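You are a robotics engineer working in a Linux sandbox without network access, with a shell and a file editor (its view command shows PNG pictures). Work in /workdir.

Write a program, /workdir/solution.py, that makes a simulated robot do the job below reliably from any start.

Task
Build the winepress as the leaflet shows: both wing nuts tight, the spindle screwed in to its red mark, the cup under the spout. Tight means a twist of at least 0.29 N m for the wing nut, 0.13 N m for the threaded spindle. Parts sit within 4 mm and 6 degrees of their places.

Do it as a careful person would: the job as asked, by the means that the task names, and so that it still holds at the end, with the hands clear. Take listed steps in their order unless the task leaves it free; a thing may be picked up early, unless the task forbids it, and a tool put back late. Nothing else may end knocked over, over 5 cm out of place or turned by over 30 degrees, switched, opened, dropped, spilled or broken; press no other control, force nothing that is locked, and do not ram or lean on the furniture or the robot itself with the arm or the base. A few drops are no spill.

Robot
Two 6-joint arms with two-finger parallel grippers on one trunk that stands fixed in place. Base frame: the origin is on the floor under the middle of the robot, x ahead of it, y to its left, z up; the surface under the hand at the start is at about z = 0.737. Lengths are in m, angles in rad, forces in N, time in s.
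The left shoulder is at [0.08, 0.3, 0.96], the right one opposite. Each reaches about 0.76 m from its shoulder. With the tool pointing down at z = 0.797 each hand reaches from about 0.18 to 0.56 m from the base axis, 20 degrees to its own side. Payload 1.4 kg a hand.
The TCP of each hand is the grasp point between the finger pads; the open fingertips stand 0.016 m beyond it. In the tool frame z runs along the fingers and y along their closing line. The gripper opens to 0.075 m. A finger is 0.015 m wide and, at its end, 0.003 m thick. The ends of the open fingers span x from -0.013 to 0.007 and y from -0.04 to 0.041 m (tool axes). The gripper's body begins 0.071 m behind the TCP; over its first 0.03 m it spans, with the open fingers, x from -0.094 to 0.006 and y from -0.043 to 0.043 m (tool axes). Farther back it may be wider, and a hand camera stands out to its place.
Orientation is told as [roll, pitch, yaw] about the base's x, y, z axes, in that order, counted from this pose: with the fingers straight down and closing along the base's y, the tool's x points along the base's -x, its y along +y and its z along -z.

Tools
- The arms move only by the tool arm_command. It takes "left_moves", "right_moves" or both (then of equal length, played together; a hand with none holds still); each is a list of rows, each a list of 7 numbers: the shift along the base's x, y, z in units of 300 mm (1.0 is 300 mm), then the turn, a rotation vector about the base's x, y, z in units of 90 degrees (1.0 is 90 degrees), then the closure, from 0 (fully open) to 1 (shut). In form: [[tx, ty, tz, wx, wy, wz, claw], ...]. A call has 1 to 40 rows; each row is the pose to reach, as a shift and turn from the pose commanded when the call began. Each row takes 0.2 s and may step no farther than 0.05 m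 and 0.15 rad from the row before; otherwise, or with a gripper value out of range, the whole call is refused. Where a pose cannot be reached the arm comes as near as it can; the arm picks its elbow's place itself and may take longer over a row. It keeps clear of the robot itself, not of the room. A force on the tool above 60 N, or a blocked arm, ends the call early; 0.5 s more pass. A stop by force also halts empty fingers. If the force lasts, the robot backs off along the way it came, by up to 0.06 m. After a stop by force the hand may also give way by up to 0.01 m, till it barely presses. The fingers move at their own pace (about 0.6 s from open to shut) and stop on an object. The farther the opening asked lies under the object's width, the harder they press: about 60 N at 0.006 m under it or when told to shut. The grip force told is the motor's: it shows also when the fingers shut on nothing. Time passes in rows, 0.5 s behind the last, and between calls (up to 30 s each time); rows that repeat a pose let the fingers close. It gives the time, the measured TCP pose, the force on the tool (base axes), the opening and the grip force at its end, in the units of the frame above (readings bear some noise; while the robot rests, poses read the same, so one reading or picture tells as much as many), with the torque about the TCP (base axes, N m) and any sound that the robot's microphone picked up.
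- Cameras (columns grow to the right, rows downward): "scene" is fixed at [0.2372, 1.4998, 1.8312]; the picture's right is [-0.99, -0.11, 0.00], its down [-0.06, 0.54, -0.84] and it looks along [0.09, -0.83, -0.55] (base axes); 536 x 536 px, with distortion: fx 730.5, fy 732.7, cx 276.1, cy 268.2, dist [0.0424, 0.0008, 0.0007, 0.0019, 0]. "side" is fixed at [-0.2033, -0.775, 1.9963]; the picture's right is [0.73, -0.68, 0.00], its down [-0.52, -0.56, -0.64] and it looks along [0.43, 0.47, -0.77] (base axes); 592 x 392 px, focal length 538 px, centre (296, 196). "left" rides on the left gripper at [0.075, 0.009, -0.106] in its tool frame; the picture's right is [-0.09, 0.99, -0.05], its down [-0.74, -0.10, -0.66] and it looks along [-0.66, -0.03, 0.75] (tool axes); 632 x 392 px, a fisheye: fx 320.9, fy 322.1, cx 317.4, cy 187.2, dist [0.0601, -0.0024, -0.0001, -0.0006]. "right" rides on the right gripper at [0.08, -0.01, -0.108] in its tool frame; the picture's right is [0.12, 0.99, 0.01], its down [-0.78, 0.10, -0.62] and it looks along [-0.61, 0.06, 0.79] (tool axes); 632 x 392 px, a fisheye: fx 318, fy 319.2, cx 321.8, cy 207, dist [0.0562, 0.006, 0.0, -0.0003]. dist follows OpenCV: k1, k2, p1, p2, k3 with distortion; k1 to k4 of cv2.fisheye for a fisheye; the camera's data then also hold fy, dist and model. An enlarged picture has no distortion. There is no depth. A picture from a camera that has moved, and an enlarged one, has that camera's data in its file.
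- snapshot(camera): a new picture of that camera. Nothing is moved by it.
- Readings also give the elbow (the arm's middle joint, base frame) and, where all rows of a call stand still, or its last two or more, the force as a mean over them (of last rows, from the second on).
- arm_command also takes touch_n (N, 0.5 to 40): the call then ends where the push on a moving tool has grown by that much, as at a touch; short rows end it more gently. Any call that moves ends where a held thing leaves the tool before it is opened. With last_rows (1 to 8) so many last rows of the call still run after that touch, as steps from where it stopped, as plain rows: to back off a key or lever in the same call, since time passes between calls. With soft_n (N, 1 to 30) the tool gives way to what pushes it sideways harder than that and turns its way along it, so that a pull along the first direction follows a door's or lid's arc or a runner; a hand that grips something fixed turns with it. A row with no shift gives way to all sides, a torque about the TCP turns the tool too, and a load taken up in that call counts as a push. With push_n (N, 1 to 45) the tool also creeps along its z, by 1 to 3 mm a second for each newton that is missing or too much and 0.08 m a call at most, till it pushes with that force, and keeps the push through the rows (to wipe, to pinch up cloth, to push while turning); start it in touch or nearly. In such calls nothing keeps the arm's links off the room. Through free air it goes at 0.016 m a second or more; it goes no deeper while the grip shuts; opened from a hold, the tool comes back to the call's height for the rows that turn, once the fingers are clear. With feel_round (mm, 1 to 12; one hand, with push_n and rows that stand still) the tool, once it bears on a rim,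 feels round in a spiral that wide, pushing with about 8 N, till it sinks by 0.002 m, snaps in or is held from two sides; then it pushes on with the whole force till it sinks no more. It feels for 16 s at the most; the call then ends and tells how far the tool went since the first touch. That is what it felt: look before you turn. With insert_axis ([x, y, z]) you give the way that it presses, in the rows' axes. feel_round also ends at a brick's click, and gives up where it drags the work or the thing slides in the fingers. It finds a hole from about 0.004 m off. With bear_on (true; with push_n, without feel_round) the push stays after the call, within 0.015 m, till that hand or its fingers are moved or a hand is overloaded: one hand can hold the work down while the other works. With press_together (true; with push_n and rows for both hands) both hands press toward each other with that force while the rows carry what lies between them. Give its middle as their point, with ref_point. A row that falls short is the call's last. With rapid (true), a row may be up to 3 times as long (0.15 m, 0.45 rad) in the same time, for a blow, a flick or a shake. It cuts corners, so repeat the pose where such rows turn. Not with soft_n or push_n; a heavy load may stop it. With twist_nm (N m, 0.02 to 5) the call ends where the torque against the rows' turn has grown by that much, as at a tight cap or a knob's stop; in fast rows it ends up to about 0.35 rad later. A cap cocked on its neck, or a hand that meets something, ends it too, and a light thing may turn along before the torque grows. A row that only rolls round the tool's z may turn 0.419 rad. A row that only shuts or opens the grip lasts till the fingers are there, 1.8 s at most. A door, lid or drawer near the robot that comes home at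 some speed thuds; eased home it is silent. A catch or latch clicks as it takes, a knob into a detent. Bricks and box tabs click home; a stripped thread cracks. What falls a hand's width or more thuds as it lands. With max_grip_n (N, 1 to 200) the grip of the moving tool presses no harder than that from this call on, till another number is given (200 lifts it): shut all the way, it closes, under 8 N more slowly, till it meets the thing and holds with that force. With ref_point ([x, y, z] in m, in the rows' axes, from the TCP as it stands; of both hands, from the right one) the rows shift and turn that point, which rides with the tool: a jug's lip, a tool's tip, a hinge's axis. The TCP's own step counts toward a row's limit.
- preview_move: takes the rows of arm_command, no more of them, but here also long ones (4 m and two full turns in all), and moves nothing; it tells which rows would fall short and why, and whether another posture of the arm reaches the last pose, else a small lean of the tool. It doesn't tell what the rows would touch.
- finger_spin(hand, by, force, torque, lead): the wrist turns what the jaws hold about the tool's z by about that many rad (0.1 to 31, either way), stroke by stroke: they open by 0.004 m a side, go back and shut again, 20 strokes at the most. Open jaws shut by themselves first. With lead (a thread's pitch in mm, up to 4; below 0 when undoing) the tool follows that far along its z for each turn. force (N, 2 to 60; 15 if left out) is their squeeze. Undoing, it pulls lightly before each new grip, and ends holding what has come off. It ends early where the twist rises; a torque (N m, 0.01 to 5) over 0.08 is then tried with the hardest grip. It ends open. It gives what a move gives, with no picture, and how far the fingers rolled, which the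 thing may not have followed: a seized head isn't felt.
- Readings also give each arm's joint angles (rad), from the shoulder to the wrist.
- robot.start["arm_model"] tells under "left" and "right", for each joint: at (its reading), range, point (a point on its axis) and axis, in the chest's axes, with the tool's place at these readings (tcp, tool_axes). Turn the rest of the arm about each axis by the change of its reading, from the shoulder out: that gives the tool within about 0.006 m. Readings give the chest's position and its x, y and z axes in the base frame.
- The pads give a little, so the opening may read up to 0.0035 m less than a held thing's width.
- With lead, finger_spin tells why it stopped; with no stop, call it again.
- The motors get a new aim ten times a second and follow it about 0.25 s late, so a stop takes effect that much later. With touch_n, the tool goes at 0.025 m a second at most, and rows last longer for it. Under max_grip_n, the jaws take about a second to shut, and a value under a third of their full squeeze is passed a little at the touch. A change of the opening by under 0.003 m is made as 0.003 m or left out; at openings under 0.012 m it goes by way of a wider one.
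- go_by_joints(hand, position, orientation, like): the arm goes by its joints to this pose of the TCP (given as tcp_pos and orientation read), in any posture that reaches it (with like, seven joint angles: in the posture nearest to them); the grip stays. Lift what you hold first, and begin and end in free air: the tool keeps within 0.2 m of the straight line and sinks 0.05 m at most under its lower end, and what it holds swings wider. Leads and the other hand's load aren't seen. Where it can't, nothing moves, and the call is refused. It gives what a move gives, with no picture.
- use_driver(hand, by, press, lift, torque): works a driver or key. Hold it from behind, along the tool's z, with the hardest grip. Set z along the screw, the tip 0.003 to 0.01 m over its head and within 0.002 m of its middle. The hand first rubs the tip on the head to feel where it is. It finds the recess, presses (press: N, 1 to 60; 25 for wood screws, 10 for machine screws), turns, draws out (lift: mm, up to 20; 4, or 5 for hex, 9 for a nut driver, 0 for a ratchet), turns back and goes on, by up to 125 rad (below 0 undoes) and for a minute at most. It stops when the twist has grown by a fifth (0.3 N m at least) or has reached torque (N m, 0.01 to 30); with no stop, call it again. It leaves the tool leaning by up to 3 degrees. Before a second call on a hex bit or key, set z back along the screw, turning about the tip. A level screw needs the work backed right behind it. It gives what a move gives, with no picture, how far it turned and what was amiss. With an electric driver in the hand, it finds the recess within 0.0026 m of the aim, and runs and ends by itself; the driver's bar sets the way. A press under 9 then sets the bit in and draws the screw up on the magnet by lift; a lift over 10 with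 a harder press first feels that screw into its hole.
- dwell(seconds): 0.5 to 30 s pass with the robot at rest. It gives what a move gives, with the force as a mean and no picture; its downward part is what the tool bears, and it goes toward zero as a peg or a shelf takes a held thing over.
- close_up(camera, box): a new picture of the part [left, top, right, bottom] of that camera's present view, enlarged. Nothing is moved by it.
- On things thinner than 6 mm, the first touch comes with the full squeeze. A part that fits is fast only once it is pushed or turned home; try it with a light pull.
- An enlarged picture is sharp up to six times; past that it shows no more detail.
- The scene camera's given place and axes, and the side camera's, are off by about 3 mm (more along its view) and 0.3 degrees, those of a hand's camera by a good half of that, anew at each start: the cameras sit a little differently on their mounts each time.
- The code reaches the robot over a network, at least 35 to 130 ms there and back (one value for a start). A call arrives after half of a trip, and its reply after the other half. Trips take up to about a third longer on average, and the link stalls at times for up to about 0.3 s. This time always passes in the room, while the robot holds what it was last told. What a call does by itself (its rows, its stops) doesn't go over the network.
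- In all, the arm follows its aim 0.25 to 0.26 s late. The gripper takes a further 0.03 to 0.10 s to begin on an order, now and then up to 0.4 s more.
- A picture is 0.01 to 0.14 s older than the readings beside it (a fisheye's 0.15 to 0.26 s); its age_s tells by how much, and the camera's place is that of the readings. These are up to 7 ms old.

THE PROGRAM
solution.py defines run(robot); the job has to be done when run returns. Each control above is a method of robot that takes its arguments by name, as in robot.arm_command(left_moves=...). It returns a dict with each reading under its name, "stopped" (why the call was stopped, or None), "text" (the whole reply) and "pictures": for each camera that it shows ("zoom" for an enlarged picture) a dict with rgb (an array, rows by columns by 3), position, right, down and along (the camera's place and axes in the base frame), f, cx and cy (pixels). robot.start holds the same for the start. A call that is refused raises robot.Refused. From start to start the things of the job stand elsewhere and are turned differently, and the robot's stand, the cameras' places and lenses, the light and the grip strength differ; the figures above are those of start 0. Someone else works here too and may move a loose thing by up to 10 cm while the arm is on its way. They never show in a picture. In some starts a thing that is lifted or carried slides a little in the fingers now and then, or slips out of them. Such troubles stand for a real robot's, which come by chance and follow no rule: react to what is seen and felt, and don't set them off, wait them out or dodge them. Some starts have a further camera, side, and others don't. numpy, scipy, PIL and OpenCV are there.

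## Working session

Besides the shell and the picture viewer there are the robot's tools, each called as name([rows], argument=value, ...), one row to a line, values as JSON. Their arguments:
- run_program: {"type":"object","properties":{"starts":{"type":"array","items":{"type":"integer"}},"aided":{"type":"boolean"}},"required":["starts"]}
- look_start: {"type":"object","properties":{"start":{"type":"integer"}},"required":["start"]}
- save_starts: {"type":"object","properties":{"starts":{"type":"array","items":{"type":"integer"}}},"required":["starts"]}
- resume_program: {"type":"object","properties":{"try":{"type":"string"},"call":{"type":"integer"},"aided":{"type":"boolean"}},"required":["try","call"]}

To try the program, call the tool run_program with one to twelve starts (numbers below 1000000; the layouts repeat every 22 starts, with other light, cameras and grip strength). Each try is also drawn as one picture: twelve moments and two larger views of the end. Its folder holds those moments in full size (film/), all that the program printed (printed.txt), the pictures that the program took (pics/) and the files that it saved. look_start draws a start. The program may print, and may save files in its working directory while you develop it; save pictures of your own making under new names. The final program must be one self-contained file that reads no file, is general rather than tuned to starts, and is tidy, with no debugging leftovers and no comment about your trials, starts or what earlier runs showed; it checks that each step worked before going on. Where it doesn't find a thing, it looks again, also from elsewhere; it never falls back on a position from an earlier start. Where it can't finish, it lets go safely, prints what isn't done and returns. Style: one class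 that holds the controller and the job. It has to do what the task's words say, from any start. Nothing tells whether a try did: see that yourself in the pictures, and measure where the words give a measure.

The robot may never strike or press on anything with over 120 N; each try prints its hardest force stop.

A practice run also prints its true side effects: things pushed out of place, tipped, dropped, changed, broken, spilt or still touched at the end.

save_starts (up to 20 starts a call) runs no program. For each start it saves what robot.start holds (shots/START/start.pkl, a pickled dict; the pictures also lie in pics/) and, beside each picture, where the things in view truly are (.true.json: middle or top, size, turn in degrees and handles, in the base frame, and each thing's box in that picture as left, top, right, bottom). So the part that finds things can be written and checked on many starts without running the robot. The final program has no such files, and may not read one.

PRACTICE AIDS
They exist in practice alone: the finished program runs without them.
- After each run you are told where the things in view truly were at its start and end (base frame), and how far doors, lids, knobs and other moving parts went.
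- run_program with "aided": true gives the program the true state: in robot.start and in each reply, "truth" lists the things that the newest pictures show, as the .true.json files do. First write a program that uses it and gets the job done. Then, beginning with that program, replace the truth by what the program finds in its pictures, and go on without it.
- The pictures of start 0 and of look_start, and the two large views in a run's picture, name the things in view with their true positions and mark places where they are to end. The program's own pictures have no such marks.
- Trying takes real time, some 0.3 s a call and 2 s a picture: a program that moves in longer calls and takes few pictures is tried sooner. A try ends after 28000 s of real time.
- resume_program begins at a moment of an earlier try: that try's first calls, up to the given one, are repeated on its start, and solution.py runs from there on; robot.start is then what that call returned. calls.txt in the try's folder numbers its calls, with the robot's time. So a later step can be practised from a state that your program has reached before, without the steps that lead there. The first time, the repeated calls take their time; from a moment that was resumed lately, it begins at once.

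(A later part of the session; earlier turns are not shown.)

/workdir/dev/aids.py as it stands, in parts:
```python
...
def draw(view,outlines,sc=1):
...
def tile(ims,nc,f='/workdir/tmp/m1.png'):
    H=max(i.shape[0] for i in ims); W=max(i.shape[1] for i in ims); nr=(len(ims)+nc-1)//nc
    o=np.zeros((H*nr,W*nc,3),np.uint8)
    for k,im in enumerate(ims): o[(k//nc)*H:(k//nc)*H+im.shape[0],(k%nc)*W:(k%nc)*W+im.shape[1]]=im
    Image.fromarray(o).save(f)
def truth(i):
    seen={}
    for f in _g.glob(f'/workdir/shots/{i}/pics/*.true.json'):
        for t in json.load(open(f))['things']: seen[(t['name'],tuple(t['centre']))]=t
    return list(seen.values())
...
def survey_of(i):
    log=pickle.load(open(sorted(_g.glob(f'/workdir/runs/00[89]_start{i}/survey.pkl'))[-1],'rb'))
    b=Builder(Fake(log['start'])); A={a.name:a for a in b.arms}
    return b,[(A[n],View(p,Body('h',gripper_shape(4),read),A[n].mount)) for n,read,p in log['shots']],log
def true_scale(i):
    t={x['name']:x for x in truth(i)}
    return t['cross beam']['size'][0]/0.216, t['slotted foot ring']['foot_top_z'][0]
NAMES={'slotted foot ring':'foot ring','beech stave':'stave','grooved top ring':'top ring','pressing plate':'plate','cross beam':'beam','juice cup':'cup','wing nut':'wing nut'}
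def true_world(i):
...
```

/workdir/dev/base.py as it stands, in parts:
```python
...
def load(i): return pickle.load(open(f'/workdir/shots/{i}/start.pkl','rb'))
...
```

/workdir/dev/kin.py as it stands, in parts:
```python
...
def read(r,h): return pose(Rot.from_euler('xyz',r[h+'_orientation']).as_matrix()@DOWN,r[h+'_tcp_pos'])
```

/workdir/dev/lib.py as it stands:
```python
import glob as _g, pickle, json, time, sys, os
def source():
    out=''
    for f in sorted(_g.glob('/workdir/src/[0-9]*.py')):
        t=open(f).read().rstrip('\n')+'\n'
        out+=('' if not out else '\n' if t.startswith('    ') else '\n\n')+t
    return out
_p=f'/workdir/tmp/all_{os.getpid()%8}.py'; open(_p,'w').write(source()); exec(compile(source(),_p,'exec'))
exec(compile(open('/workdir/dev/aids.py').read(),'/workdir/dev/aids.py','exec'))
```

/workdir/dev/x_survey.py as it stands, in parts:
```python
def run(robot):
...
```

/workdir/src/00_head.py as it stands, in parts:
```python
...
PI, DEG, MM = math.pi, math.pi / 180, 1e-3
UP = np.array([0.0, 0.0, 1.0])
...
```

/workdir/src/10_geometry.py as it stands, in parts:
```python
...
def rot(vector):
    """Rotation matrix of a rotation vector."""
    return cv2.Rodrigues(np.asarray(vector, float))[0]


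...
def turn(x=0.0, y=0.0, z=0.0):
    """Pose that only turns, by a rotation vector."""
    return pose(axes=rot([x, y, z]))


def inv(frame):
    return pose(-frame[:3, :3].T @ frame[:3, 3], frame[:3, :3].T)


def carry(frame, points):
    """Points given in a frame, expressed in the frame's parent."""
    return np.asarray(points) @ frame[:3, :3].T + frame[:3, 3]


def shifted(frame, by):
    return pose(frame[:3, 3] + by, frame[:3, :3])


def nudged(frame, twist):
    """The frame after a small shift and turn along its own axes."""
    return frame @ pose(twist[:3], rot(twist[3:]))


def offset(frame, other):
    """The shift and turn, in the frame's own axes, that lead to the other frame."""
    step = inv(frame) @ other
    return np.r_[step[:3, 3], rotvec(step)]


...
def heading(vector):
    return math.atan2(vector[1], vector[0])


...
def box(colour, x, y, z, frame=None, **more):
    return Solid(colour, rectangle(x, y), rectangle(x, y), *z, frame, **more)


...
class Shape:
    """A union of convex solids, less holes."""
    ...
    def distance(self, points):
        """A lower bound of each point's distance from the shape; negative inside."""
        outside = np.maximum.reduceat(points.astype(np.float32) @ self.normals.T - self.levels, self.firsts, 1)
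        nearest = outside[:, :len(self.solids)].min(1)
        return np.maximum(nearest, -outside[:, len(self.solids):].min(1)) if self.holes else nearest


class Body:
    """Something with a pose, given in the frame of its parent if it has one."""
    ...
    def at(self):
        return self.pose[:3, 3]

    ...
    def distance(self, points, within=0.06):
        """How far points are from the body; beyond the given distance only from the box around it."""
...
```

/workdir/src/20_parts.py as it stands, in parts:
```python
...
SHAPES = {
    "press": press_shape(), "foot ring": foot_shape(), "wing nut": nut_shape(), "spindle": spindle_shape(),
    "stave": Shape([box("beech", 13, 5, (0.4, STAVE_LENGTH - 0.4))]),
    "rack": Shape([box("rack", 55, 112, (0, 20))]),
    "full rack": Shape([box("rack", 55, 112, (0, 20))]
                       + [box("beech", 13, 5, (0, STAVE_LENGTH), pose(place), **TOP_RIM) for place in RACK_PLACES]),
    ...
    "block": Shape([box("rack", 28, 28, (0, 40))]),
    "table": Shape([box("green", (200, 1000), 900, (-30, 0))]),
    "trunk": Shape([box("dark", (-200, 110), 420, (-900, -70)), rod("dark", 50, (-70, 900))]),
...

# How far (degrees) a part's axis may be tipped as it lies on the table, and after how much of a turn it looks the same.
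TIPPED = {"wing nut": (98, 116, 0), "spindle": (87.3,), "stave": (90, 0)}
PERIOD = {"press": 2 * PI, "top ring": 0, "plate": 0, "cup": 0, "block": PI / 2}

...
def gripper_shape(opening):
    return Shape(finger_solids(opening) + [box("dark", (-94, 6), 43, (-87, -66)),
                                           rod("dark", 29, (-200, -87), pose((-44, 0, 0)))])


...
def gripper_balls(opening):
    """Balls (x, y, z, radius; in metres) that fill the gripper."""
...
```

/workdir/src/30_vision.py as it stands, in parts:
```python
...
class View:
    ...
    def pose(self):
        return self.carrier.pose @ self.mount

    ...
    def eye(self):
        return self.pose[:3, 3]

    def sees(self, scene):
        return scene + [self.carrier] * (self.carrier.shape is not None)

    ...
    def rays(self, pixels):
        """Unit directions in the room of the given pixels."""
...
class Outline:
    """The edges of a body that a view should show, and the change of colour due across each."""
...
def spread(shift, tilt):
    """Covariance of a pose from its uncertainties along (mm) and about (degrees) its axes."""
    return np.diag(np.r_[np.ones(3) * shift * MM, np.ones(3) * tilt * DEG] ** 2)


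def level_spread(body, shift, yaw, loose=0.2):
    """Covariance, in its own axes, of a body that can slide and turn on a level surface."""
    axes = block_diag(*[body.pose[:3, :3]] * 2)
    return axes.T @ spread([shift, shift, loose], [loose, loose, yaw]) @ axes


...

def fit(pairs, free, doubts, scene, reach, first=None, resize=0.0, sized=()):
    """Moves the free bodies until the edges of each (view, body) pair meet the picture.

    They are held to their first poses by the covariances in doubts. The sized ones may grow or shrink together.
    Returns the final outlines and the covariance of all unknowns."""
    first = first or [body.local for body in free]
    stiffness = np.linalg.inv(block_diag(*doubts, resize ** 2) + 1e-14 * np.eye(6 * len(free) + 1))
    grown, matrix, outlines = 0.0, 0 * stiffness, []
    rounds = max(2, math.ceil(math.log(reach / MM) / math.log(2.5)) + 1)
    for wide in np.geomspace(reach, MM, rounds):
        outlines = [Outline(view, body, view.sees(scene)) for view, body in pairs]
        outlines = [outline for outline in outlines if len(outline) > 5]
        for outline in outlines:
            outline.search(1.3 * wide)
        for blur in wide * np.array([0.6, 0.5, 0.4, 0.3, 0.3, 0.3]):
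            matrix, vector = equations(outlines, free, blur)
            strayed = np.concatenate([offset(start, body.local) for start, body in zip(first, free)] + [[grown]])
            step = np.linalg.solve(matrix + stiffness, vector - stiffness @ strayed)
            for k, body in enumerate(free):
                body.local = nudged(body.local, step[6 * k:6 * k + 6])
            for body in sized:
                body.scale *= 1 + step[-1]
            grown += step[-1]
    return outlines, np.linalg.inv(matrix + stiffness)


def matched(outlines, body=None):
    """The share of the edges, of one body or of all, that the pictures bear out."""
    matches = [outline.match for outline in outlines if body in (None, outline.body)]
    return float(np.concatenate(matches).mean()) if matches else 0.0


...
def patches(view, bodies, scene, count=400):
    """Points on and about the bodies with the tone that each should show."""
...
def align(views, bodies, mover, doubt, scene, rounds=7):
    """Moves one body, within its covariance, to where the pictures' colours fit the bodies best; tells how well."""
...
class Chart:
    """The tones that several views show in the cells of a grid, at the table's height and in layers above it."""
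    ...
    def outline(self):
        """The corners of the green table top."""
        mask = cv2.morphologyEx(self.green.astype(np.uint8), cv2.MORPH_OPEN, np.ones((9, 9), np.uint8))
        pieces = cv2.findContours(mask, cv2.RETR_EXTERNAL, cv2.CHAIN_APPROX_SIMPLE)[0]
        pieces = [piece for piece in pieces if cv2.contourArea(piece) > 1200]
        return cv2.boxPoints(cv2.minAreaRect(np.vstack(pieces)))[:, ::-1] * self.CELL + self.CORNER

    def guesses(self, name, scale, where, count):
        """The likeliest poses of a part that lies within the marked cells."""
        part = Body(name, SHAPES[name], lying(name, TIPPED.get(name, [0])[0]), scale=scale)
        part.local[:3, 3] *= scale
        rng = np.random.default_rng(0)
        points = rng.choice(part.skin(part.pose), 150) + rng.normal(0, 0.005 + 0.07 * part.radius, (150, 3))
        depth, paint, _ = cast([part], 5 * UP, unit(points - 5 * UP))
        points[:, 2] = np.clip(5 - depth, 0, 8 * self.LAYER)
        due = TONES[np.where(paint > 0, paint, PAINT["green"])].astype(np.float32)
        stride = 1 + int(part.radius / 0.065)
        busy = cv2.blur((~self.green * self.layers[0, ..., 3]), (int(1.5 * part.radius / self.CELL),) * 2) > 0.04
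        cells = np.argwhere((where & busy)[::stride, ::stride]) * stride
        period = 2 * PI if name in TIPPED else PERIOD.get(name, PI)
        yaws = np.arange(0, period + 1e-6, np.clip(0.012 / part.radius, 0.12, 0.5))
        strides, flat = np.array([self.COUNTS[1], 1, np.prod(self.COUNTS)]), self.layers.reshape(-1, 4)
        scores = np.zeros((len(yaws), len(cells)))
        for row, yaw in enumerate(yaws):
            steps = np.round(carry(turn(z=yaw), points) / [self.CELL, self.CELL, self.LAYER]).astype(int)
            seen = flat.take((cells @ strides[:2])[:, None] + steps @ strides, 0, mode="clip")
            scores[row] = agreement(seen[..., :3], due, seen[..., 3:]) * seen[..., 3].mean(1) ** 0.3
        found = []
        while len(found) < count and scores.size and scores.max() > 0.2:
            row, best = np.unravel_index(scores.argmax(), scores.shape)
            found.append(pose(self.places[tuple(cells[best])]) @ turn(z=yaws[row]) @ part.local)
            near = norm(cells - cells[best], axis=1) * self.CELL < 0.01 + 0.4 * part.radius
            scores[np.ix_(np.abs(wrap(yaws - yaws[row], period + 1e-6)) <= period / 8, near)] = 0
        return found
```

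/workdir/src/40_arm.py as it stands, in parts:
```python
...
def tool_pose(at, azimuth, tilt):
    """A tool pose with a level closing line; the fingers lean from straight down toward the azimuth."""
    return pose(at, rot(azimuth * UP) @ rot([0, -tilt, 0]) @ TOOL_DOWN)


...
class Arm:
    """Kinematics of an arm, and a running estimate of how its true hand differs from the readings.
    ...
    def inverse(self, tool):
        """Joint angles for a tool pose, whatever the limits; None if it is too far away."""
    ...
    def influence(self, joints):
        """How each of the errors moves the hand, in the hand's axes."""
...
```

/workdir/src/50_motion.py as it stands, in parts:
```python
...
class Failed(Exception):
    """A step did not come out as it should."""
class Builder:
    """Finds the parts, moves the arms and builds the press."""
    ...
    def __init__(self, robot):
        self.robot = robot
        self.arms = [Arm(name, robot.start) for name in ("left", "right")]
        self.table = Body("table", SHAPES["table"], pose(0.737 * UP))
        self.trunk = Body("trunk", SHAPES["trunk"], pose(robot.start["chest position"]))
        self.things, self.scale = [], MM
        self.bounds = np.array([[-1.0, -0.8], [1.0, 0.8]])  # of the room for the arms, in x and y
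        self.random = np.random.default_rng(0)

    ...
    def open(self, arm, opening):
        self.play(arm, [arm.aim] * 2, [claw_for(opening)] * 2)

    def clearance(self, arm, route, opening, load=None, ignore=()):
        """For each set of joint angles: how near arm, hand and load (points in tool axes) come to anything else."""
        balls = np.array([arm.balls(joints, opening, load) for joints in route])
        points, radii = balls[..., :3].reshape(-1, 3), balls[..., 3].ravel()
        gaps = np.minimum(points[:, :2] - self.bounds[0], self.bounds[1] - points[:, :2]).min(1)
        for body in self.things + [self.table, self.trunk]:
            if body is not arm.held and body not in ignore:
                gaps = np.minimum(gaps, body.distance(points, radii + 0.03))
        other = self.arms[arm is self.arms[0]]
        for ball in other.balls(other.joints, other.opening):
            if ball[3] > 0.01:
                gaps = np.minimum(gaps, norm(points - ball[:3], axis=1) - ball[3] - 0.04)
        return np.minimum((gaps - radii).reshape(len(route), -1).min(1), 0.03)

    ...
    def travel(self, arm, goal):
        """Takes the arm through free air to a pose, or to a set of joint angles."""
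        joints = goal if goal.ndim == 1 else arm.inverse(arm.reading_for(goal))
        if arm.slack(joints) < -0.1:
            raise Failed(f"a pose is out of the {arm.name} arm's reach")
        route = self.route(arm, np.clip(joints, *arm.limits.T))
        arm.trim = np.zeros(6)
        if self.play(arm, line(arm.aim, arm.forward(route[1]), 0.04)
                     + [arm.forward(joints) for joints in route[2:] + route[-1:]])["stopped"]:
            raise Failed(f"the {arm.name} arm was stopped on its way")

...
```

```bash
cd /workdir && cat > dev/t4.py <<'EOF'
exec(open('/workdir/dev/lib.py').read())
from scipy.optimize import minimize
D=[]
for i in (0,1,2,3,4,5,6,7,8,10,11,12,13):
    reads,E,m,P,Q,C=pickle.load(open(f'/workdir/tmp/err{i}.pkl','rb')); s=pickle.load(open(f'/workdir/shots/{i}/start.pkl','rb'))
    for n,sl in (('left',slice(0,5)),('right',slice(5,10))):
        a=Arm(n,s); H=np.vstack([a.influence(q) for q in Q[sl]]); c=slice(6*sl.start,6*sl.stop)
        hs=[]
        for T in (a.read,tool_pose([0.4,0.3*a.side,0.887],0,0),tool_pose([0.45,0.15*a.side,0.80],0,0)):
            hs.append(T[:3,:3]@a.influence(a.inverse(T))[:3])
        D.append((H,hs,E[sl].ravel(),C[c,c],i,n))
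def nll(p,var,show=False):
    s=np.exp(p[:19]); tot=0
    for H,hs,e,C,i,n in D:
        G=H.copy()
        if var>=0: G[:,6:12]-=p[22]*H[:,15:18]@hs[var][:,6:12]; G[:,12:15]-=p[23]*H[:,15:18]@hs[var][:,12:15]
        sd=np.r_[s[6:12],[s[12]]*3,s[13],s[13],s[14],s[15],[s[16]]*3]
        K=G[:,6:]*sd**2@G[:,6:].T+block_diag(*[G[6*k:6*k+6,:6]*s[:6]**2@G[6*k:6*k+6,:6].T for k in range(5)])+C*s[18]**2
        R=np.tile(np.eye(6)[:,3:],(5,1)); K+=s[17]**2*R@R.T
        r=e-G[:,12:15]@p[19:22]*0.01; x=np.linalg.solve(K,r); tot+=r@x/2+np.linalg.slogdet(K)[1]/2
        if show and i in(0,2,7,13): print(i,n,(sd**2*(G[:,6:].T@x)*1e3).round(),round(r@x))
    return tot
p0=np.r_[np.log([.002,.002,.002,.004,.004,.004,.01,.01,.01,.04,.03,.04,.005,.003,.003,.003,.0015,.003,1]),0,0,0,1,0]
for var in (-1,0,1,2):
    r=minimize(nll,p0,args=(var,),method='L-BFGS-B',options={'maxiter':60}); print(var,round(r.fun,1),(np.exp(r.x[:19])*1e3).round(1).tolist(),r.x[19:].round(2))
    if var==0: nll(r.x,var,True)
EOF
OMP_NUM_THREADS=1 python3 dev/t4.py | sed 's/  */ /g; s/\. / /g'
```

```text
-1 -3921.0 [2.0, 2.0, 1.3, 2.2, 5.8, 1.8, 5.2, 0.1, 28.5, 64.2, 15.4, 39.6, 0.0, 7.5, 7.7, 0.1, 0.1, 8.8, 1125.3] [0.18 0.22 1.84 1 0 ]
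0 -4021.6 [2.1, 2.1, 0.7, 2.4, 5.8, 1.7, 6.3, 0.4, 23.1, 62.7, 18.3, 39.4, 0.1, 1.2, 1.7, 0.2, 1.6, 4.8, 1131.0] [ 0.16 0.38 1.84 0.99 -0.05]
0 left [ 2 -0 0 -78 24 21 0 -0 0 1 1 -2 -0 0 0 1.] 19
0 right [ 0 0 4 -54 5 -6 -0 -0 0 1 -0 0 0 -2 -0 -1.] 10
2 left [ -8 -0 -18 81 -38 66 -0 0 0 0 0 -2 -0 0 -2 1.] 42
2 right [ -6 0 -28 84 -11 -19 0 -0 0 0 0 3 -0 -1 1 -4.] 46
7 left [ -1 -0 14 -27 20 -27 -0 -0 -0 -1 1 -0 0 1 0 0.] 47
7 right [ 6 0 4 3 12 59 0 -0 0 0 1 2 0 -1 3 -1.] 26
13 left [ 13 -0 -94 198 32 2 -0 -0 0 1 -1 -2 0 -3 1 -3.] 120
13 right [ -9 -0 9 -82 -26 24 -0 0 -0 -0 0 -1 -0 1 1 1.] 26
1 -4038.0 [2.0, 2.1, 0.6, 2.7, 5.7, 1.6, 6.1, 0.4, 19.2, 60.0, 18.6, 39.8, 0.2, 0.1, 1.9, 0.6, 1.4, 4.2, 1167.0] [ 0.15 0.47 1.91 0.98 -0.14]
2 -4008.3 [2.0, 2.0, 1.4, 2.1, 5.8, 1.8, 5.9, 1.7, 25.7, 66.3, 20.0, 40.0, 0.2, 2.0, 1.5, 1.9, 1.9, 0.6, 1089.8] [0.18 0.42 1.82 1.02 0.02]
```

```bash
cd /workdir
cat > src/40_arm.py <<'EOF'
# ---------------------------------------------------------------- one arm

TOOL_DOWN = np.diag([-1.0, 1.0, -1.0])
FULL_OPENING = 0.075


def tool_pose(at, azimuth, tilt):
    """A tool pose with a level closing line; the fingers lean from straight down toward the azimuth."""
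    return pose(at, rot(azimuth * UP) @ rot([0, -tilt, 0]) @ TOOL_DOWN)


def claw_for(opening):
    return float(np.clip(1 - opening / FULL_OPENING, 0, 1))


def camera_pose(picture):
    axes = np.c_[picture["right"], picture["down"], picture["along"]]
    return pose(picture["position"], Rotation.from_matrix(axes).as_matrix())


class Arm:
    """Kinematics of an arm, and a running estimate of how its true hand differs from the readings.

    Joint angles are (swing, shoulder, elbow, wrist pitch, wrist yaw, roll) as read, signed alike for both arms.
    The errors are the joints' backlash (6), their offsets (6), their sag (3), a shift of the whole arm (3) and
    the shift and turn of the camera on its bracket (6)."""

    LEAD, UPPER, FORE, CRANK, WRIST = 0.02, 0.264, 0.2523, 0.2402, 0.074
    TOOL = np.array([0.044, 0.0, 0.1662])
    HOME = np.array([0.0, 0.47, 1.615, 1.057, 0.0, 0.0])  # here the offsets leave the TCP's place true
    PLAY = np.array([0.0022, 0.0022, 0.0015, 0.004, 0.006, 0.006])
    MOST_TRIM = np.array([0.014] * 3 + [0.07] * 3)

    def __init__(self, name, start):
        self.name, self.side = name, 1 if name == "left" else -1
        model = start["arm_model"][name]
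        self.base = np.array(start["chest position"]) + [*model["point"][0][:2], model["point"][1][2]]
        self.limits = np.delete(np.array(model["range"]), 2, 0) - np.array([0, 0, 0, 0, PI / 2, 0])[:, None]
        self.limits[0], self.limits[2, 0] = (-1.9, 1.9), self.CRANK + 0.12
        self.home = self.forward(self.HOME)
        self.home_motion = self.home[:3, :3] @ self.motions(self.HOME)[:3]
        self.errors = np.r_[np.zeros(12), 0.0015, 0.004, 0.015, np.zeros(9)]
        self.doubt = np.diag(np.r_[self.PLAY, 0.007, 0.004, 0.018, 0.06, 0.025, 0.045, 0.003, 0.004, 0.01,
                                   0.001, 0.001, 0.002, [0.0014] * 3, [0.003] * 3] ** 2)
        self.hand, self.held = Body("hand", gripper_shape(75)), None
        self.aim, self.trim, self.claw = self.reading(start), np.zeros(6), 0.0
        self.joints = self.inverse(self.aim)
        self.mount = inv(self.aim) @ camera_pose(start["pictures"][name])
        self.update(start)

    def reading(self, reply):
        axes = Rotation.from_euler("xyz", reply[self.name + "_orientation"]).as_matrix() @ TOOL_DOWN
        return pose(reply[self.name + "_tcp_pos"], axes)

    def links(self, joints):
        """Shoulder, elbow, pitch joint and wrist centre; the wrist's axes; the tool's pose."""
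        swing, shoulder, elbow, pitch, yaw, roll = joints
        out = np.array([math.cos(swing), math.sin(swing), 0])
        points = [self.base + self.LEAD * out]
        for length, angle in ((self.UPPER, shoulder), (self.FORE, shoulder + elbow - self.CRANK),
                              (self.WRIST, shoulder + elbow + pitch)):
            points.append(points[-1] + length * (math.sin(angle) * out + math.cos(angle) * UP))
        wrist = rot(swing * UP) @ rot([0, shoulder + elbow + pitch, 0])
        axes = wrist @ rot([yaw, 0, 0]) @ rot(roll * UP)
        return points, wrist, pose(points[-1] + axes @ self.TOOL, axes)

    def forward(self, joints):
        """The tool's pose as it is read."""
        return self.links(joints)[2]

    def inverse(self, tool):
        """Joint angles for a tool pose as it is read, whatever the limits; if it is too far, the elbow bends back."""
        centre = tool[:3, 3] - tool[:3, :3] @ self.TOOL - self.base
        swing = heading(centre)
        axes = rot(-swing * UP) @ tool[:3, :3]
        lean = math.atan2(axes[0, 2], axes[2, 2]) % (2 * PI)
        out = norm(centre[:2]) - self.LEAD - self.WRIST * math.sin(lean)
        high = centre[2] - self.WRIST * math.cos(lean)
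        cosine = (out ** 2 + high ** 2 - self.UPPER ** 2 - self.FORE ** 2) / (2 * self.UPPER * self.FORE)
        bend = math.acos(max(-1.0, cosine)) if cosine < 1 else 1 - cosine
        shoulder = math.atan2(out, high) - math.atan2(self.FORE * math.sin(bend), self.UPPER + self.FORE * math.cos(bend))
        return np.array([swing, shoulder, bend + self.CRANK, lean - shoulder - bend - self.CRANK,
                         -math.asin(max(-1.0, min(1.0, axes[1, 2]))), math.atan2(axes[1, 0], axes[1, 1])])

    def slack(self, joints):
        """How far the joints are from their limits; negative if the pose is out of reach."""
        return min((joints - self.limits[:, 0]).min(), (self.limits[:, 1] - joints).min())

    def levers(self, joints):
        """How much of its greatest load shoulder, elbow and wrist pitch each bear."""
        angles = np.cumsum(joints[1:4]) - [0, self.CRANK, 0]
        lengths = [self.UPPER, self.FORE, self.WRIST + 0.04 * math.cos(joints[4])]
        return np.cumsum((lengths * np.sin(angles))[::-1])[::-1] / [0.4, 0.3, 0.11]

    def joint_errors(self, joints):
        return self.errors[:6] + self.errors[6:12] + np.r_[0, self.errors[12:15] * self.levers(joints), 0, 0]

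    def place(self, joints):
        """Where the hand truly is at these joint angles."""
        return shifted(self.forward(joints + self.joint_errors(joints)), self.shift) @ self.bracket

    def solve(self, true_pose):
        """The joint angles at which the hand truly is at this pose."""
        joints = self.inverse(shifted(true_pose @ inv(self.bracket), -self.shift))
        return joints - self.joint_errors(joints - self.errors[6:12])

    def aim_for(self, true_pose):
        """The command that takes the hand to this pose."""
        return nudged(self.forward(np.clip(self.solve(true_pose), *self.limits.T)), self.trim)

    def motions(self, joints):
        """How each joint shifts and turns the hand, in the hand's axes."""
        points, wrist, tool = self.links(joints)
        axes = np.array([UP, wrist[:, 1], wrist[:, 1], wrist[:, 1], wrist[:, 0], tool[:3, 2]])
        arms = tool[:3, 3] - np.array([self.base, *points, points[3]])
        return np.r_[tool[:3, :3].T @ np.cross(axes, arms).T, tool[:3, :3].T @ axes.T]

    def influence(self, joints):
        """How each of the errors shifts and turns the hand, in the hand's axes."""
        truly = joints + self.joint_errors(joints)
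        motions, shifts = self.motions(truly), np.r_[self.forward(truly)[:3, :3].T, np.zeros((3, 3))]
        return np.c_[motions, motions - shifts @ self.home_motion, motions[:, 1:4] * self.levers(joints), shifts, np.eye(6)]

    def hand_doubt(self):
        influence = self.influence(self.joints)
        return influence @ self.doubt @ influence.T

    def believe(self, errors, doubt):
        self.errors, self.doubt = errors, (doubt + doubt.T) / 2
        self.shift = errors[15:18] + (self.home - self.forward(self.HOME + errors[6:12]))[:3, 3]
        self.bracket = nudged(np.eye(4), errors[18:])
        self.hand.local = self.place(self.joints)

    def loosen(self, kept):
        """Forgets all but a part of what is known about the backlash."""
        keep = np.r_[np.ones(6) * kept, np.ones(18)]
        fresh = np.diag((1 - keep ** 2) * np.r_[self.PLAY, np.zeros(18)] ** 2)
        self.believe(self.errors * keep, self.doubt * np.outer(keep, keep) + fresh)

    def update(self, reply):
        """Takes in the readings of a reply."""
        self.opening, self.force = reply[self.name + "_width"], np.array(reply[self.name + "_wrist_force"])
        self.hand.shape = gripper_shape(max(0, round(self.opening / MM)))
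        self.stand_at(self.reading(reply))

    def stand_at(self, read):
        before, self.read, self.joints = self.joints, read, self.inverse(read)
        self.loosen(0.97 * np.exp(-np.abs(self.joints - before) / 0.25))

    def learn(self, seen_pose, noise=0.0, left=0.0):
        """Takes in the hand's pose as seen: either a measurement and its noise, or an estimate and the doubt left."""
        doubt = self.hand_doubt() + noise
        gain = self.doubt @ self.influence(self.joints).T @ np.linalg.inv(doubt)
        self.believe(self.errors + gain @ offset(self.place(self.joints), seen_pose),
                     self.doubt - gain @ (doubt - left) @ gain.T)

    def paced(self, corners):
        """Joint angles along straight lines through the corners, a row apart, starting and ending gently."""
        fine = np.vstack([np.linspace(first, last, 7) for first, last in zip(corners, corners[1:])])
        tools = [self.forward(joints) for joints in fine]
        steps = np.array([offset(first, last) for first, last in zip(tools, tools[1:])])
        rows = np.r_[0, np.cumsum(np.maximum(norm(steps[:, :3], axis=1) / 0.036, norm(steps[:, 3:], axis=1) / 0.125))]
        marks = np.r_[0, np.cumsum([0.5] + [1] * int(rows[-1]) + [0.5])]
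        return list(np.array([np.interp(marks / marks[-1] * rows[-1], rows, column) for column in fine.T]).T)

    def balls(self, joints, opening, load=None):
        """Balls (x, y, z, radius) that fill the arm from the elbow on, the gripper, its camera and its load."""
        (_, elbow, pitch, centre), wrist, tool = self.links(joints + self.joint_errors(joints))
        stalk = np.linspace([-0.012, 0, -0.12], self.mount[:3, 3] - 0.011 * self.mount[:3, 2], 9)
        hand = np.r_[gripper_balls(round(opening / MM)), np.c_[stalk, [0.007] * 8 + [0.017]]]
        if load is not None:
            hand = np.r_[hand, np.c_[load, np.zeros(len(load))]]
        links = np.r_[np.linspace(elbow, pitch, 6), [centre - 0.06 * wrist[:, 0], (pitch + centre) / 2 - 0.04 * wrist[:, 0]]]
        middles = np.r_[carry(tool @ self.bracket, hand[:, :3]), links] + self.shift
        return np.c_[middles, np.r_[hand[:, 3], [0.055, 0.055] + [0.042] * 6]]
EOF
sed -i 's/arm.inverse(arm.reading_for(goal))/arm.solve(goal)/' src/50_motion.py
cat > src/60_seeing.py <<'EOF'
    # ------------------------------------------------------------ finding things

    @property
    def scene(self):
        return self.things + [self.table]

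    def place_views(self, shots, reads):
        """Fits each of the survey's (arm, view) shots to the press on its own; returns the views that show it."""
        press, good = self.press, []
        shown = [len(patches(view, [press], self.scene)[0]) / norm(view.eye - press.at) for _, view in shots]
        beliefs = [(arm.errors, arm.doubt, arm.read) for arm in self.arms]
        for k in list(np.argsort(shown)[::-1]) * 2:
            arm, view = shots[k]
            if view not in good:
                arm.stand_at(reads[k])
                hand, wide = view.carrier, arm.hand_doubt() + spread(7, 1)
                hand.local = arm.hand.pose
                score = align([view], [press], hand, wide, self.scene, 9)
                if score > 0.4 and matched(fit([(view, press)], [hand], [wide], self.scene, 0.012)[0]) > 0.42:
                    good.append(view)
                    arm.learn(hand.local, spread(6, 0.7))
        for arm, (errors, doubt, read) in zip(self.arms, beliefs):
            arm.believe(errors, doubt)
            arm.stand_at(read)
        return good

    def register(self, shots):
        """Finds the press in the survey's shots, and with it the table, the kit's size and the arms' errors."""
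        views = [view for _, view in shots]
        hands = [view.carrier for view in views]
        reads = [hand.local for hand in hands]
        chart = Chart(views, self.table.at[2], [])
        where = np.all(np.abs(chart.places[..., :2] - [0.52, 0]) < [0.25, 0.4], -1)
        for guess in chart.guesses("press", MM, where, 6):
            self.press.local = guess
            for hand, read in zip(hands, reads):
                hand.local = read
            good = self.place_views(shots, reads)
            if len(good) >= len(views) / 2:
                break
            self.note("no press at", guess[:3, 3], len(good))
        else:
            raise Failed("the press was not found")
        joints = [arm.inverse(read) for (arm, _), read in zip(shots, reads)]
        priors = [(arm.errors.copy(), arm.doubt.copy()) for arm in self.arms]
        for reach in (0.006, 0.005, 0.003):
            rows = [np.vstack([owner.influence(angles)[:, 6:] * (owner is arm) for (owner, _), angles in zip(shots, joints)])
                    for arm in self.arms]
            doubt = block_diag(*[spread(1.2, 0.3)] * len(views)) + sum(
                some @ prior[6:, 6:] @ some.T for some, (_, prior) in zip(rows, priors))
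            back = sum(some @ (mean - arm.errors)[6:] for some, (mean, _), arm in zip(rows, priors, self.arms))
            believed = [arm.place(angles) for (arm, _), angles in zip(shots, joints)]
            outlines, _ = fit([(view, self.press) for view in good], [self.press] + hands,
                              [spread(30, [0.03, 0.03, 5]), doubt], self.scene, reach,
                              [self.press.local] + believed, np.r_[np.zeros(6), back, 0], 0.05, [self.press])
            seen = np.concatenate([offset(start, hand.local) for start, hand in zip(believed, hands)]) - back
            for arm, some, (mean, prior) in zip(self.arms, rows, priors):
                gain = prior[:, 6:] @ some.T @ np.linalg.inv(doubt + block_diag(*[spread(1, 0.2)] * len(views)))
                arm.believe(mean + gain @ seen, prior - 0.99 * gain @ some @ prior[6:])
        self.scale = self.press.scale
        self.note("press", len(good), self.press.at.round(4).tolist(), round(heading(self.press.pose[:3, 0]) / DEG, 1), round(self.scale / MM, 4), round(matched(outlines), 2), *[(arm.errors[6:12] * 1e3).round() for arm in self.arms])

    def best_views(self, views, body, count=3):
        """The views that show most of a body from nearest by."""
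        shown = [len(Outline(view, body, view.sees(self.scene + [body]), 150)) / norm(view.eye - body.middle) for view in views]
        return [views[k] for k in np.argsort(shown)[::-1][:count] if shown[k] > 0.3 * max(shown)]

    def find(self, name, views, chart, where):
        """Looks for a part in the marked cells of a chart; returns how well the best guess fits, and the part."""
        where = where & (np.min([thing.distance(chart.places.reshape(-1, 3) + 0.005 * UP, 0.002) for thing in self.things],
                                0).reshape(where.shape) > 0)
        results = [(0.0, None)]
        for guess in chart.guesses(name, self.scale, where, 6):
            part = Body(name, SHAPES[name], guess, scale=self.scale)
            near, scene = self.best_views(views, part), self.scene + [part]
            colours = align(near, [part], part, level_spread(part, 5, min(25, 0.6 / part.radius)), scene, 5)
            if colours > max(0.3, results[0][0] - 0.7):
                outlines, _ = fit([(view, part) for view in near], [part], [level_spread(part, 4, 8)], scene, 0.005)
                results.append((colours + matched(outlines), part))
                results.sort(key=lambda result: -result[0])
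        self.note(name, *[round(r[0], 2) for r in results[:-1] if r is results[0] or norm(r[1].at - results[0][1].at) > 0.03][:2], end="; ")
        return results[0]

    def take_stock(self, views):
        """Finds the table top and all that lies on it."""
        chart = Chart(views, self.table.at[2], [self.press])
        corners = carry(inv(self.press.pose), np.c_[chart.outline(), np.zeros(4)])
        self.bounds = np.array([corners.min(0), corners.max(0)])[:, :2]
        self.table.shape = Shape([box("green", *self.bounds.T / MM, (-30, 0))])
        places = carry(inv(self.press.pose), chart.places)[..., :2]
        where = np.all((places > self.bounds[0] + 0.01) & (places < self.bounds[1] - 0.03), -1)
        self.note(self.bounds.round(3).tolist())
        for name in ("full rack", "foot ring", "top ring", "beam", "plate", "block", "wing nut", "wing nut", "spindle", "cup"):
            score, part = self.find(name, views, chart, where)
            if part:
                self.things.append(part)
EOF
python3 - <<'EOF'
p='/workdir/src/30_vision.py'; s=open(p).read()
s=s.replace("first=None, resize=0.0","first=None, lean=0.0, resize=0.0").replace("vector - stiffness @ strayed","vector - stiffness @ (strayed - lean)")
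s=s.replace("They are held to their first poses by the covariances in doubts. The","They are held to their first poses, plus the lean, by the covariances in doubts. The")
s=s.replace("        yaws = np.arange(0, period + 1e-6, np.clip(0.012 / part.radius, 0.12, 0.5))","        yaws = np.arange(0, period + 1e-6, np.clip(0.012 / part.radius, 0.12, 0.5)) - period / 2")
open(p,'w').write(s)
p='/workdir/src/20_parts.py'; s=open(p).read()
s=s.replace('PERIOD = {"press": 2 * PI,','PERIOD = {"press": PI / 2,').replace("and after how much of a turn it looks the same","and over how much of a turn to look for it")
s=s.replace('box("green", (200, 1000), 900, (-30, 0))','box("green", (-260, 400), 640, (-30, 0))')
open(p,'w').write(s)
p='/workdir/src/50_motion.py'; s=open(p).read()
s=s.replace('''        self.table = Body("table", SHAPES["table"], pose(0.737 * UP))
''','''        self.press = Body("press", SHAPES["press"], pose((0.55, 0, 0.737)))
        self.table = Body("table", SHAPES["table"], parent=self.press)
''').replace("self.things, self.scale = [], MM","self.things, self.scale = [self.press], MM")
s=s.replace("np.array([[-1.0, -0.8], [1.0, 0.8]])  # of the room for the arms, in x and y","np.array([[-0.3, -0.9], [0.5, 0.9]])  # of the table top, in the press's x and y")
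s=s.replace('''        gaps = np.minimum(points[:, :2] - self.bounds[0], self.bounds[1] - points[:, :2]).min(1)
''','''        over = carry(inv(self.press.pose), points)[:, :2]
        gaps = np.minimum(over[:, 1] - self.bounds[0, 1], (self.bounds[1] + [0, 0.1] - over).min(1)) + 0.02
''')
open(p,'w').write(s)
EOF
cat > dev/t2.py <<'EOF'
exec(open('/workdir/dev/lib.py').read())
for i in map(int,sys.argv[1:]):
    b,shots,log=survey_of(i); t=time.time(); print('==',i,np.round(true_scale(i),3).tolist()); b.register(shots); t1=time.time(); V=[v for _,v in shots]
    b.take_stock(V); print(); err=[]
    T=truth(i); st=np.mean([x['centre'] for x in T if 'stave' in x['name']],0)
    for n,c in [(NAMES[x['name']],x['centre']) for x in T if 'stave' not in x['name']]+[('full rack',st)]:
        err.append(f"{n[:4]} {min([norm((p.middle-c)[:2]) for p in b.things if p.name==n]+[.999])*1e3:.0f}")
    print('err',*err,f'{t1-t:.0f}+{time.time()-t1:.0f}s')
    tile([draw(v,[Outline(v,p,v.sees(b.scene)) for p in b.things]) for v in V[1:2]+V[3:5]+V[6:7]+V[8:]],3,f'/workdir/tmp/s{i}.png')
    b.robot=None; pickle.dump(dump(b),open(f'/workdir/state/survey{i}.pkl','wb'))
EOF
cat >> dev/aids.py <<'EOF'
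import io
class _P(pickle.Pickler):
    def persistent_id(s,o):
        if isinstance(o,Shape):
            return next((('S',n) for n,x in SHAPES.items() if x is o),None)
        if isinstance(o,type) and o.__name__ in('Body','Arm','Shape','Solid','View','Grasp','Outline','Plan'): return ('C',o.__name__)
class _U(pickle.Unpickler):
    def persistent_load(s,k): return SHAPES[k[1]] if k[0]=='S' else globals()[k[1]]
def dumps(o): f=io.BytesIO(); _P(f).dump(o); return f.getvalue()
def loads(d): return _U(io.BytesIO(d)).load()
def dump(b): return dumps({k:v for k,v in b.__dict__.items() if k!='robot'})
def restore(f,robot=None,cls=None):
    cls=cls or Builder; b=cls.__new__(cls); b.__dict__.update(loads(pickle.load(open(f,'rb')))); b.robot=robot; return b
EOF
cat > tmp/both.sh <<'EOF'
export OMP_NUM_THREADS=1 OPENBLAS_NUM_THREADS=1
cd /workdir; (python3 $1 $2 > tmp/o1.txt 2>&1 & python3 $1 $3 > tmp/o2.txt 2>&1; wait); cat tmp/o1.txt tmp/o2.txt | sed 's/  */ /g; s/\. / /g'
EOF
bash tmp/both.sh dev/t2.py "0 2 3" "9 13 6"
```

```text
== 0 [0.977, 0.737]
press 10 [0.5175, -0.0556, 0.7381] 2.9 0.9759 0.59 [ 2 -0 -7 -68 23 22.] [ -2 -0 -6 -42 7 -6.]
[[-0.263, -0.638], [0.461, 0.711]]
full rack 1.33; foot ring 1.35 0.94; top ring 1.59; beam 0.84 0.46; plate 1.39; block 0.56 0.54; wing nut 1.44; wing nut 1.41; spindle 1.07 0.81; cup 0.7 0.64; 
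err foot 4 top 4 plat 2 beam 630 cup 819 wing 346 full 3 5+44s
== 2 [1.046, 0.736]
press 10 [0.5862, -0.0761, 0.7296] -6.5 1.0541 0.57 [ -9 1 -8 74 -45 62.] [ 1 1 0 68 -13 -18.]
[[-0.294, -0.651], [0.478, 0.724]]
full rack 1.4; foot ring 1.36 0.94; top ring 1.51; beam 1.34; plate 1.31; block 0.6; wing nut 1.44; wing nut 1.43; spindle 0.94 0.92; cup 0.98 0.76; 
err foot 3 top 2 plat 4 beam 2 cup 2 wing 1 full 2 6+47s
== 3 [1.014, 0.743]
press 10 [0.6091, -0.1041, 0.7378] 0.1 1.0222 0.57 [ -2 1 -1 4 -6 -24.] [-0 1 -1 59 -1 12.]
[[-0.274, -0.643], [0.452, 0.674]]
full rack 1.26; foot ring 1.38 0.95; top ring 1.51 1.48; beam 1.38 0.76; plate 1.31; block 0.71 0.64; wing nut 1.05 0.77; wing nut 1.04 0.77; spindle 1.07 0.76; cup 1.21 0.85; 
err foot 2 top 2 plat 4 beam 3 cup 4 wing 6 full 2 6+42s
== 9 [1.046, 0.734]
no press at [ 0.58 -0.39 0.74] 0
no press at [ 0.53 -0.03 0.74] 2
press 7 [0.5641, 0.0078, 0.7324] 6.0 1.0491 0.61 [ -6 -0 -14 0 -51 -22.] [ -2 1 3 -10 -49 47.]
[[-0.272, -0.638], [0.454, 0.657]]
full rack 1.35; foot ring 1.39 1.01; top ring 1.55; beam 1.3 0.78; plate 1.31; block 0.65 0.64; wing nut 1.39; wing nut 1.37; spindle 0.92 0.9; cup 1.13 0.82; 
err foot 3 top 4 plat 3 beam 1 cup 1 wing 2 full 3 9+42s
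== 13 [0.968, 0.741]
press 10 [0.5108, -0.0425, 0.7365] -3.1 0.9794 0.6 [ 4 1 -26 136 34 -2.] [ -7 1 7 -75 -26 30.]
[[-0.27, -0.649], [0.464, 0.679]]
full rack 1.46; foot ring 1.36 0.95; top ring 1.55; beam 1.56; plate 1.28; block 0.55 0.48; wing nut 1.42; wing nut 1.4; spindle 0.96 0.89; cup 1.21 0.82; 
err foot 3 top 5 plat 7 beam 3 cup 2 wing 1 full 3 5+42s
== 6 [0.981, 0.745]
press 10 [0.5944, -0.0666, 0.7403] 2.7 0.983 0.62 [ -2 1 -1 -11 -24 2.] [ -0 0 -3 -6 -3 -47.]
[[-0.286, -0.643], [0.454, 0.671]]
full rack 1.49; foot ring 1.07 1.0; top ring 1.61; beam 1.23; plate 1.46; block 0.67 0.65; wing nut 1.46 1.46; wing nut 1.46 1.45; spindle 0.89 0.77; cup 1.33 0.87; 
err foot 4 top 3 plat 3 beam 1 cup 3 wing 2 full 2 6+44s
```

View /workdir/tmp/s0.png

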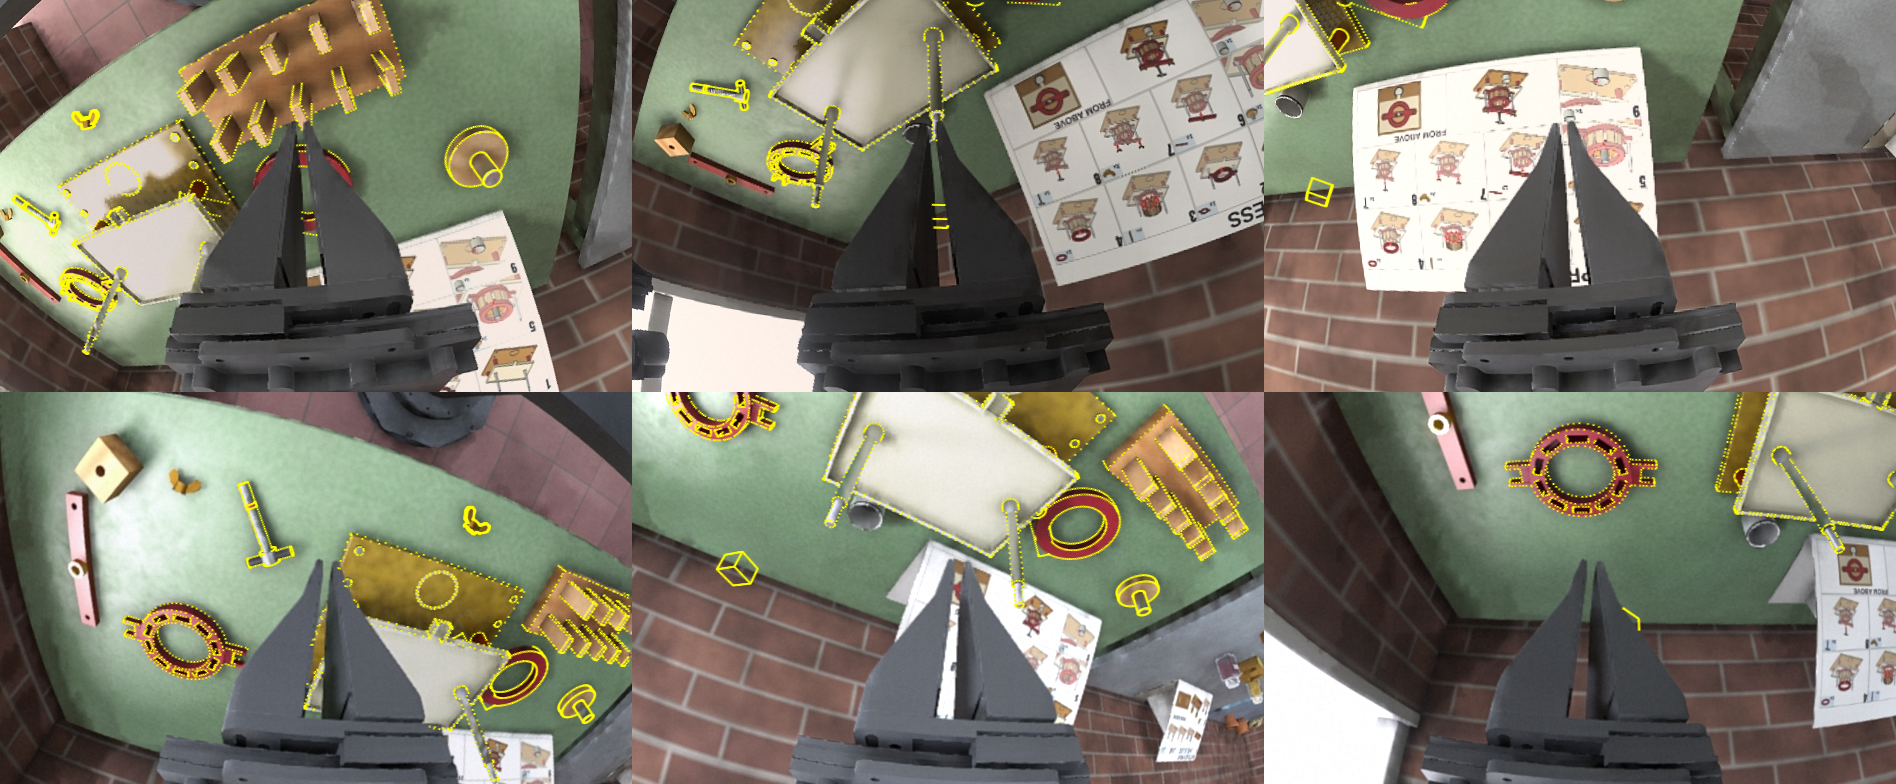

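```bash
cd /workdir && cat > dev/t5.py <<'EOF'
exec(open('/workdir/dev/lib.py').read())
Builder.note=lambda s,*a,**k: None
b,shots,log=survey_of(0); b.register(shots); V=[v for _,v in shots]; z=b.press.at[2]
def ground(v,px,h=0):
    d=v.rays(np.array([px],float))[0]; return v.eye+d*(z+h-v.eye[2])/d[2]
def tri(obs):
    A=0;c=0
    for v,px in obs:
        d=v.rays(np.array([px],float))[0]; M=np.eye(3)-np.outer(d,d); A=A+M; c=c+M@v.eye
    return np.linalg.solve(A,c)
L=lambda p:(carry(inv(b.press.pose),p)/b.scale).round()
print('leaflet foot',L(ground(V[4],(1352-1264,82))),L(ground(V[4],(1640-1264,48))),'top',L(tri([(V[4],(1366-1264,289)),(V[3],(1057-632,279))])),'back',L(ground(V[8],(887-632,597-392))))
X=ground(V[6],(105,468-392),0.045); res=[]
for w in (21,23,25,27):
  for h in (40,45,50,55,60):
    p=Body('b',Shape([box('rack',w,w,(0,h))]),pose([*X[:2],z])@turn(z=0.7),scale=b.scale); S=b.scene+[p]; near=[V[5],V[6],V[3]]
    c=align(near,[p],p,level_spread(p,6,15),S); o,_=fit([(v,p) for v in near],[p],[level_spread(p,4,8)],S,0.005); res.append((round(c+matched(o),2),w,h))
print(sorted(res)[::-1][:5])
import cProfile,pstats
cProfile.run('b.take_stock(V)','/workdir/tmp/prof'); pstats.Stats('/workdir/tmp/prof').sort_stats('cumtime').print_stats(14)
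EOF
OMP_NUM_THREADS=1 python3 dev/t5.py | grep -v '^$' | cut -c1-130
```

```text
leaflet foot [157.  62.   0.] [162. 517.   0.] top [320.  69. 282.] back [374.  69.   0.]
[(1.08, 27, 40), (0.94, 27, 45), (0.88, 27, 50), (0.88, 25, 40), (0.86, 25, 45)]
Mon Jan  4 22:37:31 2027    /workdir/tmp/prof
         3827127 function calls (3820089 primitive calls) in 45.204 seconds
   Ordered by: cumulative time
   List reduced from 341 to 14 due to restriction <14>
   ncalls  tottime  percall  cumtime  percall filename:lineno(function)
        1    0.000    0.000   45.203   45.203 {built-in method builtins.exec}
        1    0.001    0.001   45.203   45.203 <string>:1(<module>)
        1    0.004    0.004   45.203   45.203 /workdir/tmp/all_2.py:1083(take_stock)
       10    0.046    0.005   42.814    4.281 /workdir/tmp/all_2.py:1067(find)
      995   18.011    0.018   30.766    0.031 /workdir/tmp/all_2.py:611(agreement)
       10    0.333    0.033   28.249    2.825 /workdir/tmp/all_2.py:687(guesses)
    67667   15.062    0.000   15.062    0.000 {method 'reduce' of 'numpy.ufunc' objects}
     5113    0.009    0.000   11.836    0.002 {method 'sum' of 'numpy.ndarray' objects}
       58    0.625    0.011    9.092    0.157 /workdir/tmp/all_2.py:631(align)
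     6010    2.325    0.000    4.459    0.001 /workdir/tmp/all_2.py:432(lens)
      838    0.126    0.000    4.126    0.005 /workdir/tmp/all_2.py:472(__init__)
     2704    0.325    0.000    3.835    0.001 /workdir/tmp/all_2.py:264(cast)
       58    0.006    0.000    2.556    0.044 /workdir/tmp/all_2.py:1062(best_views)
```

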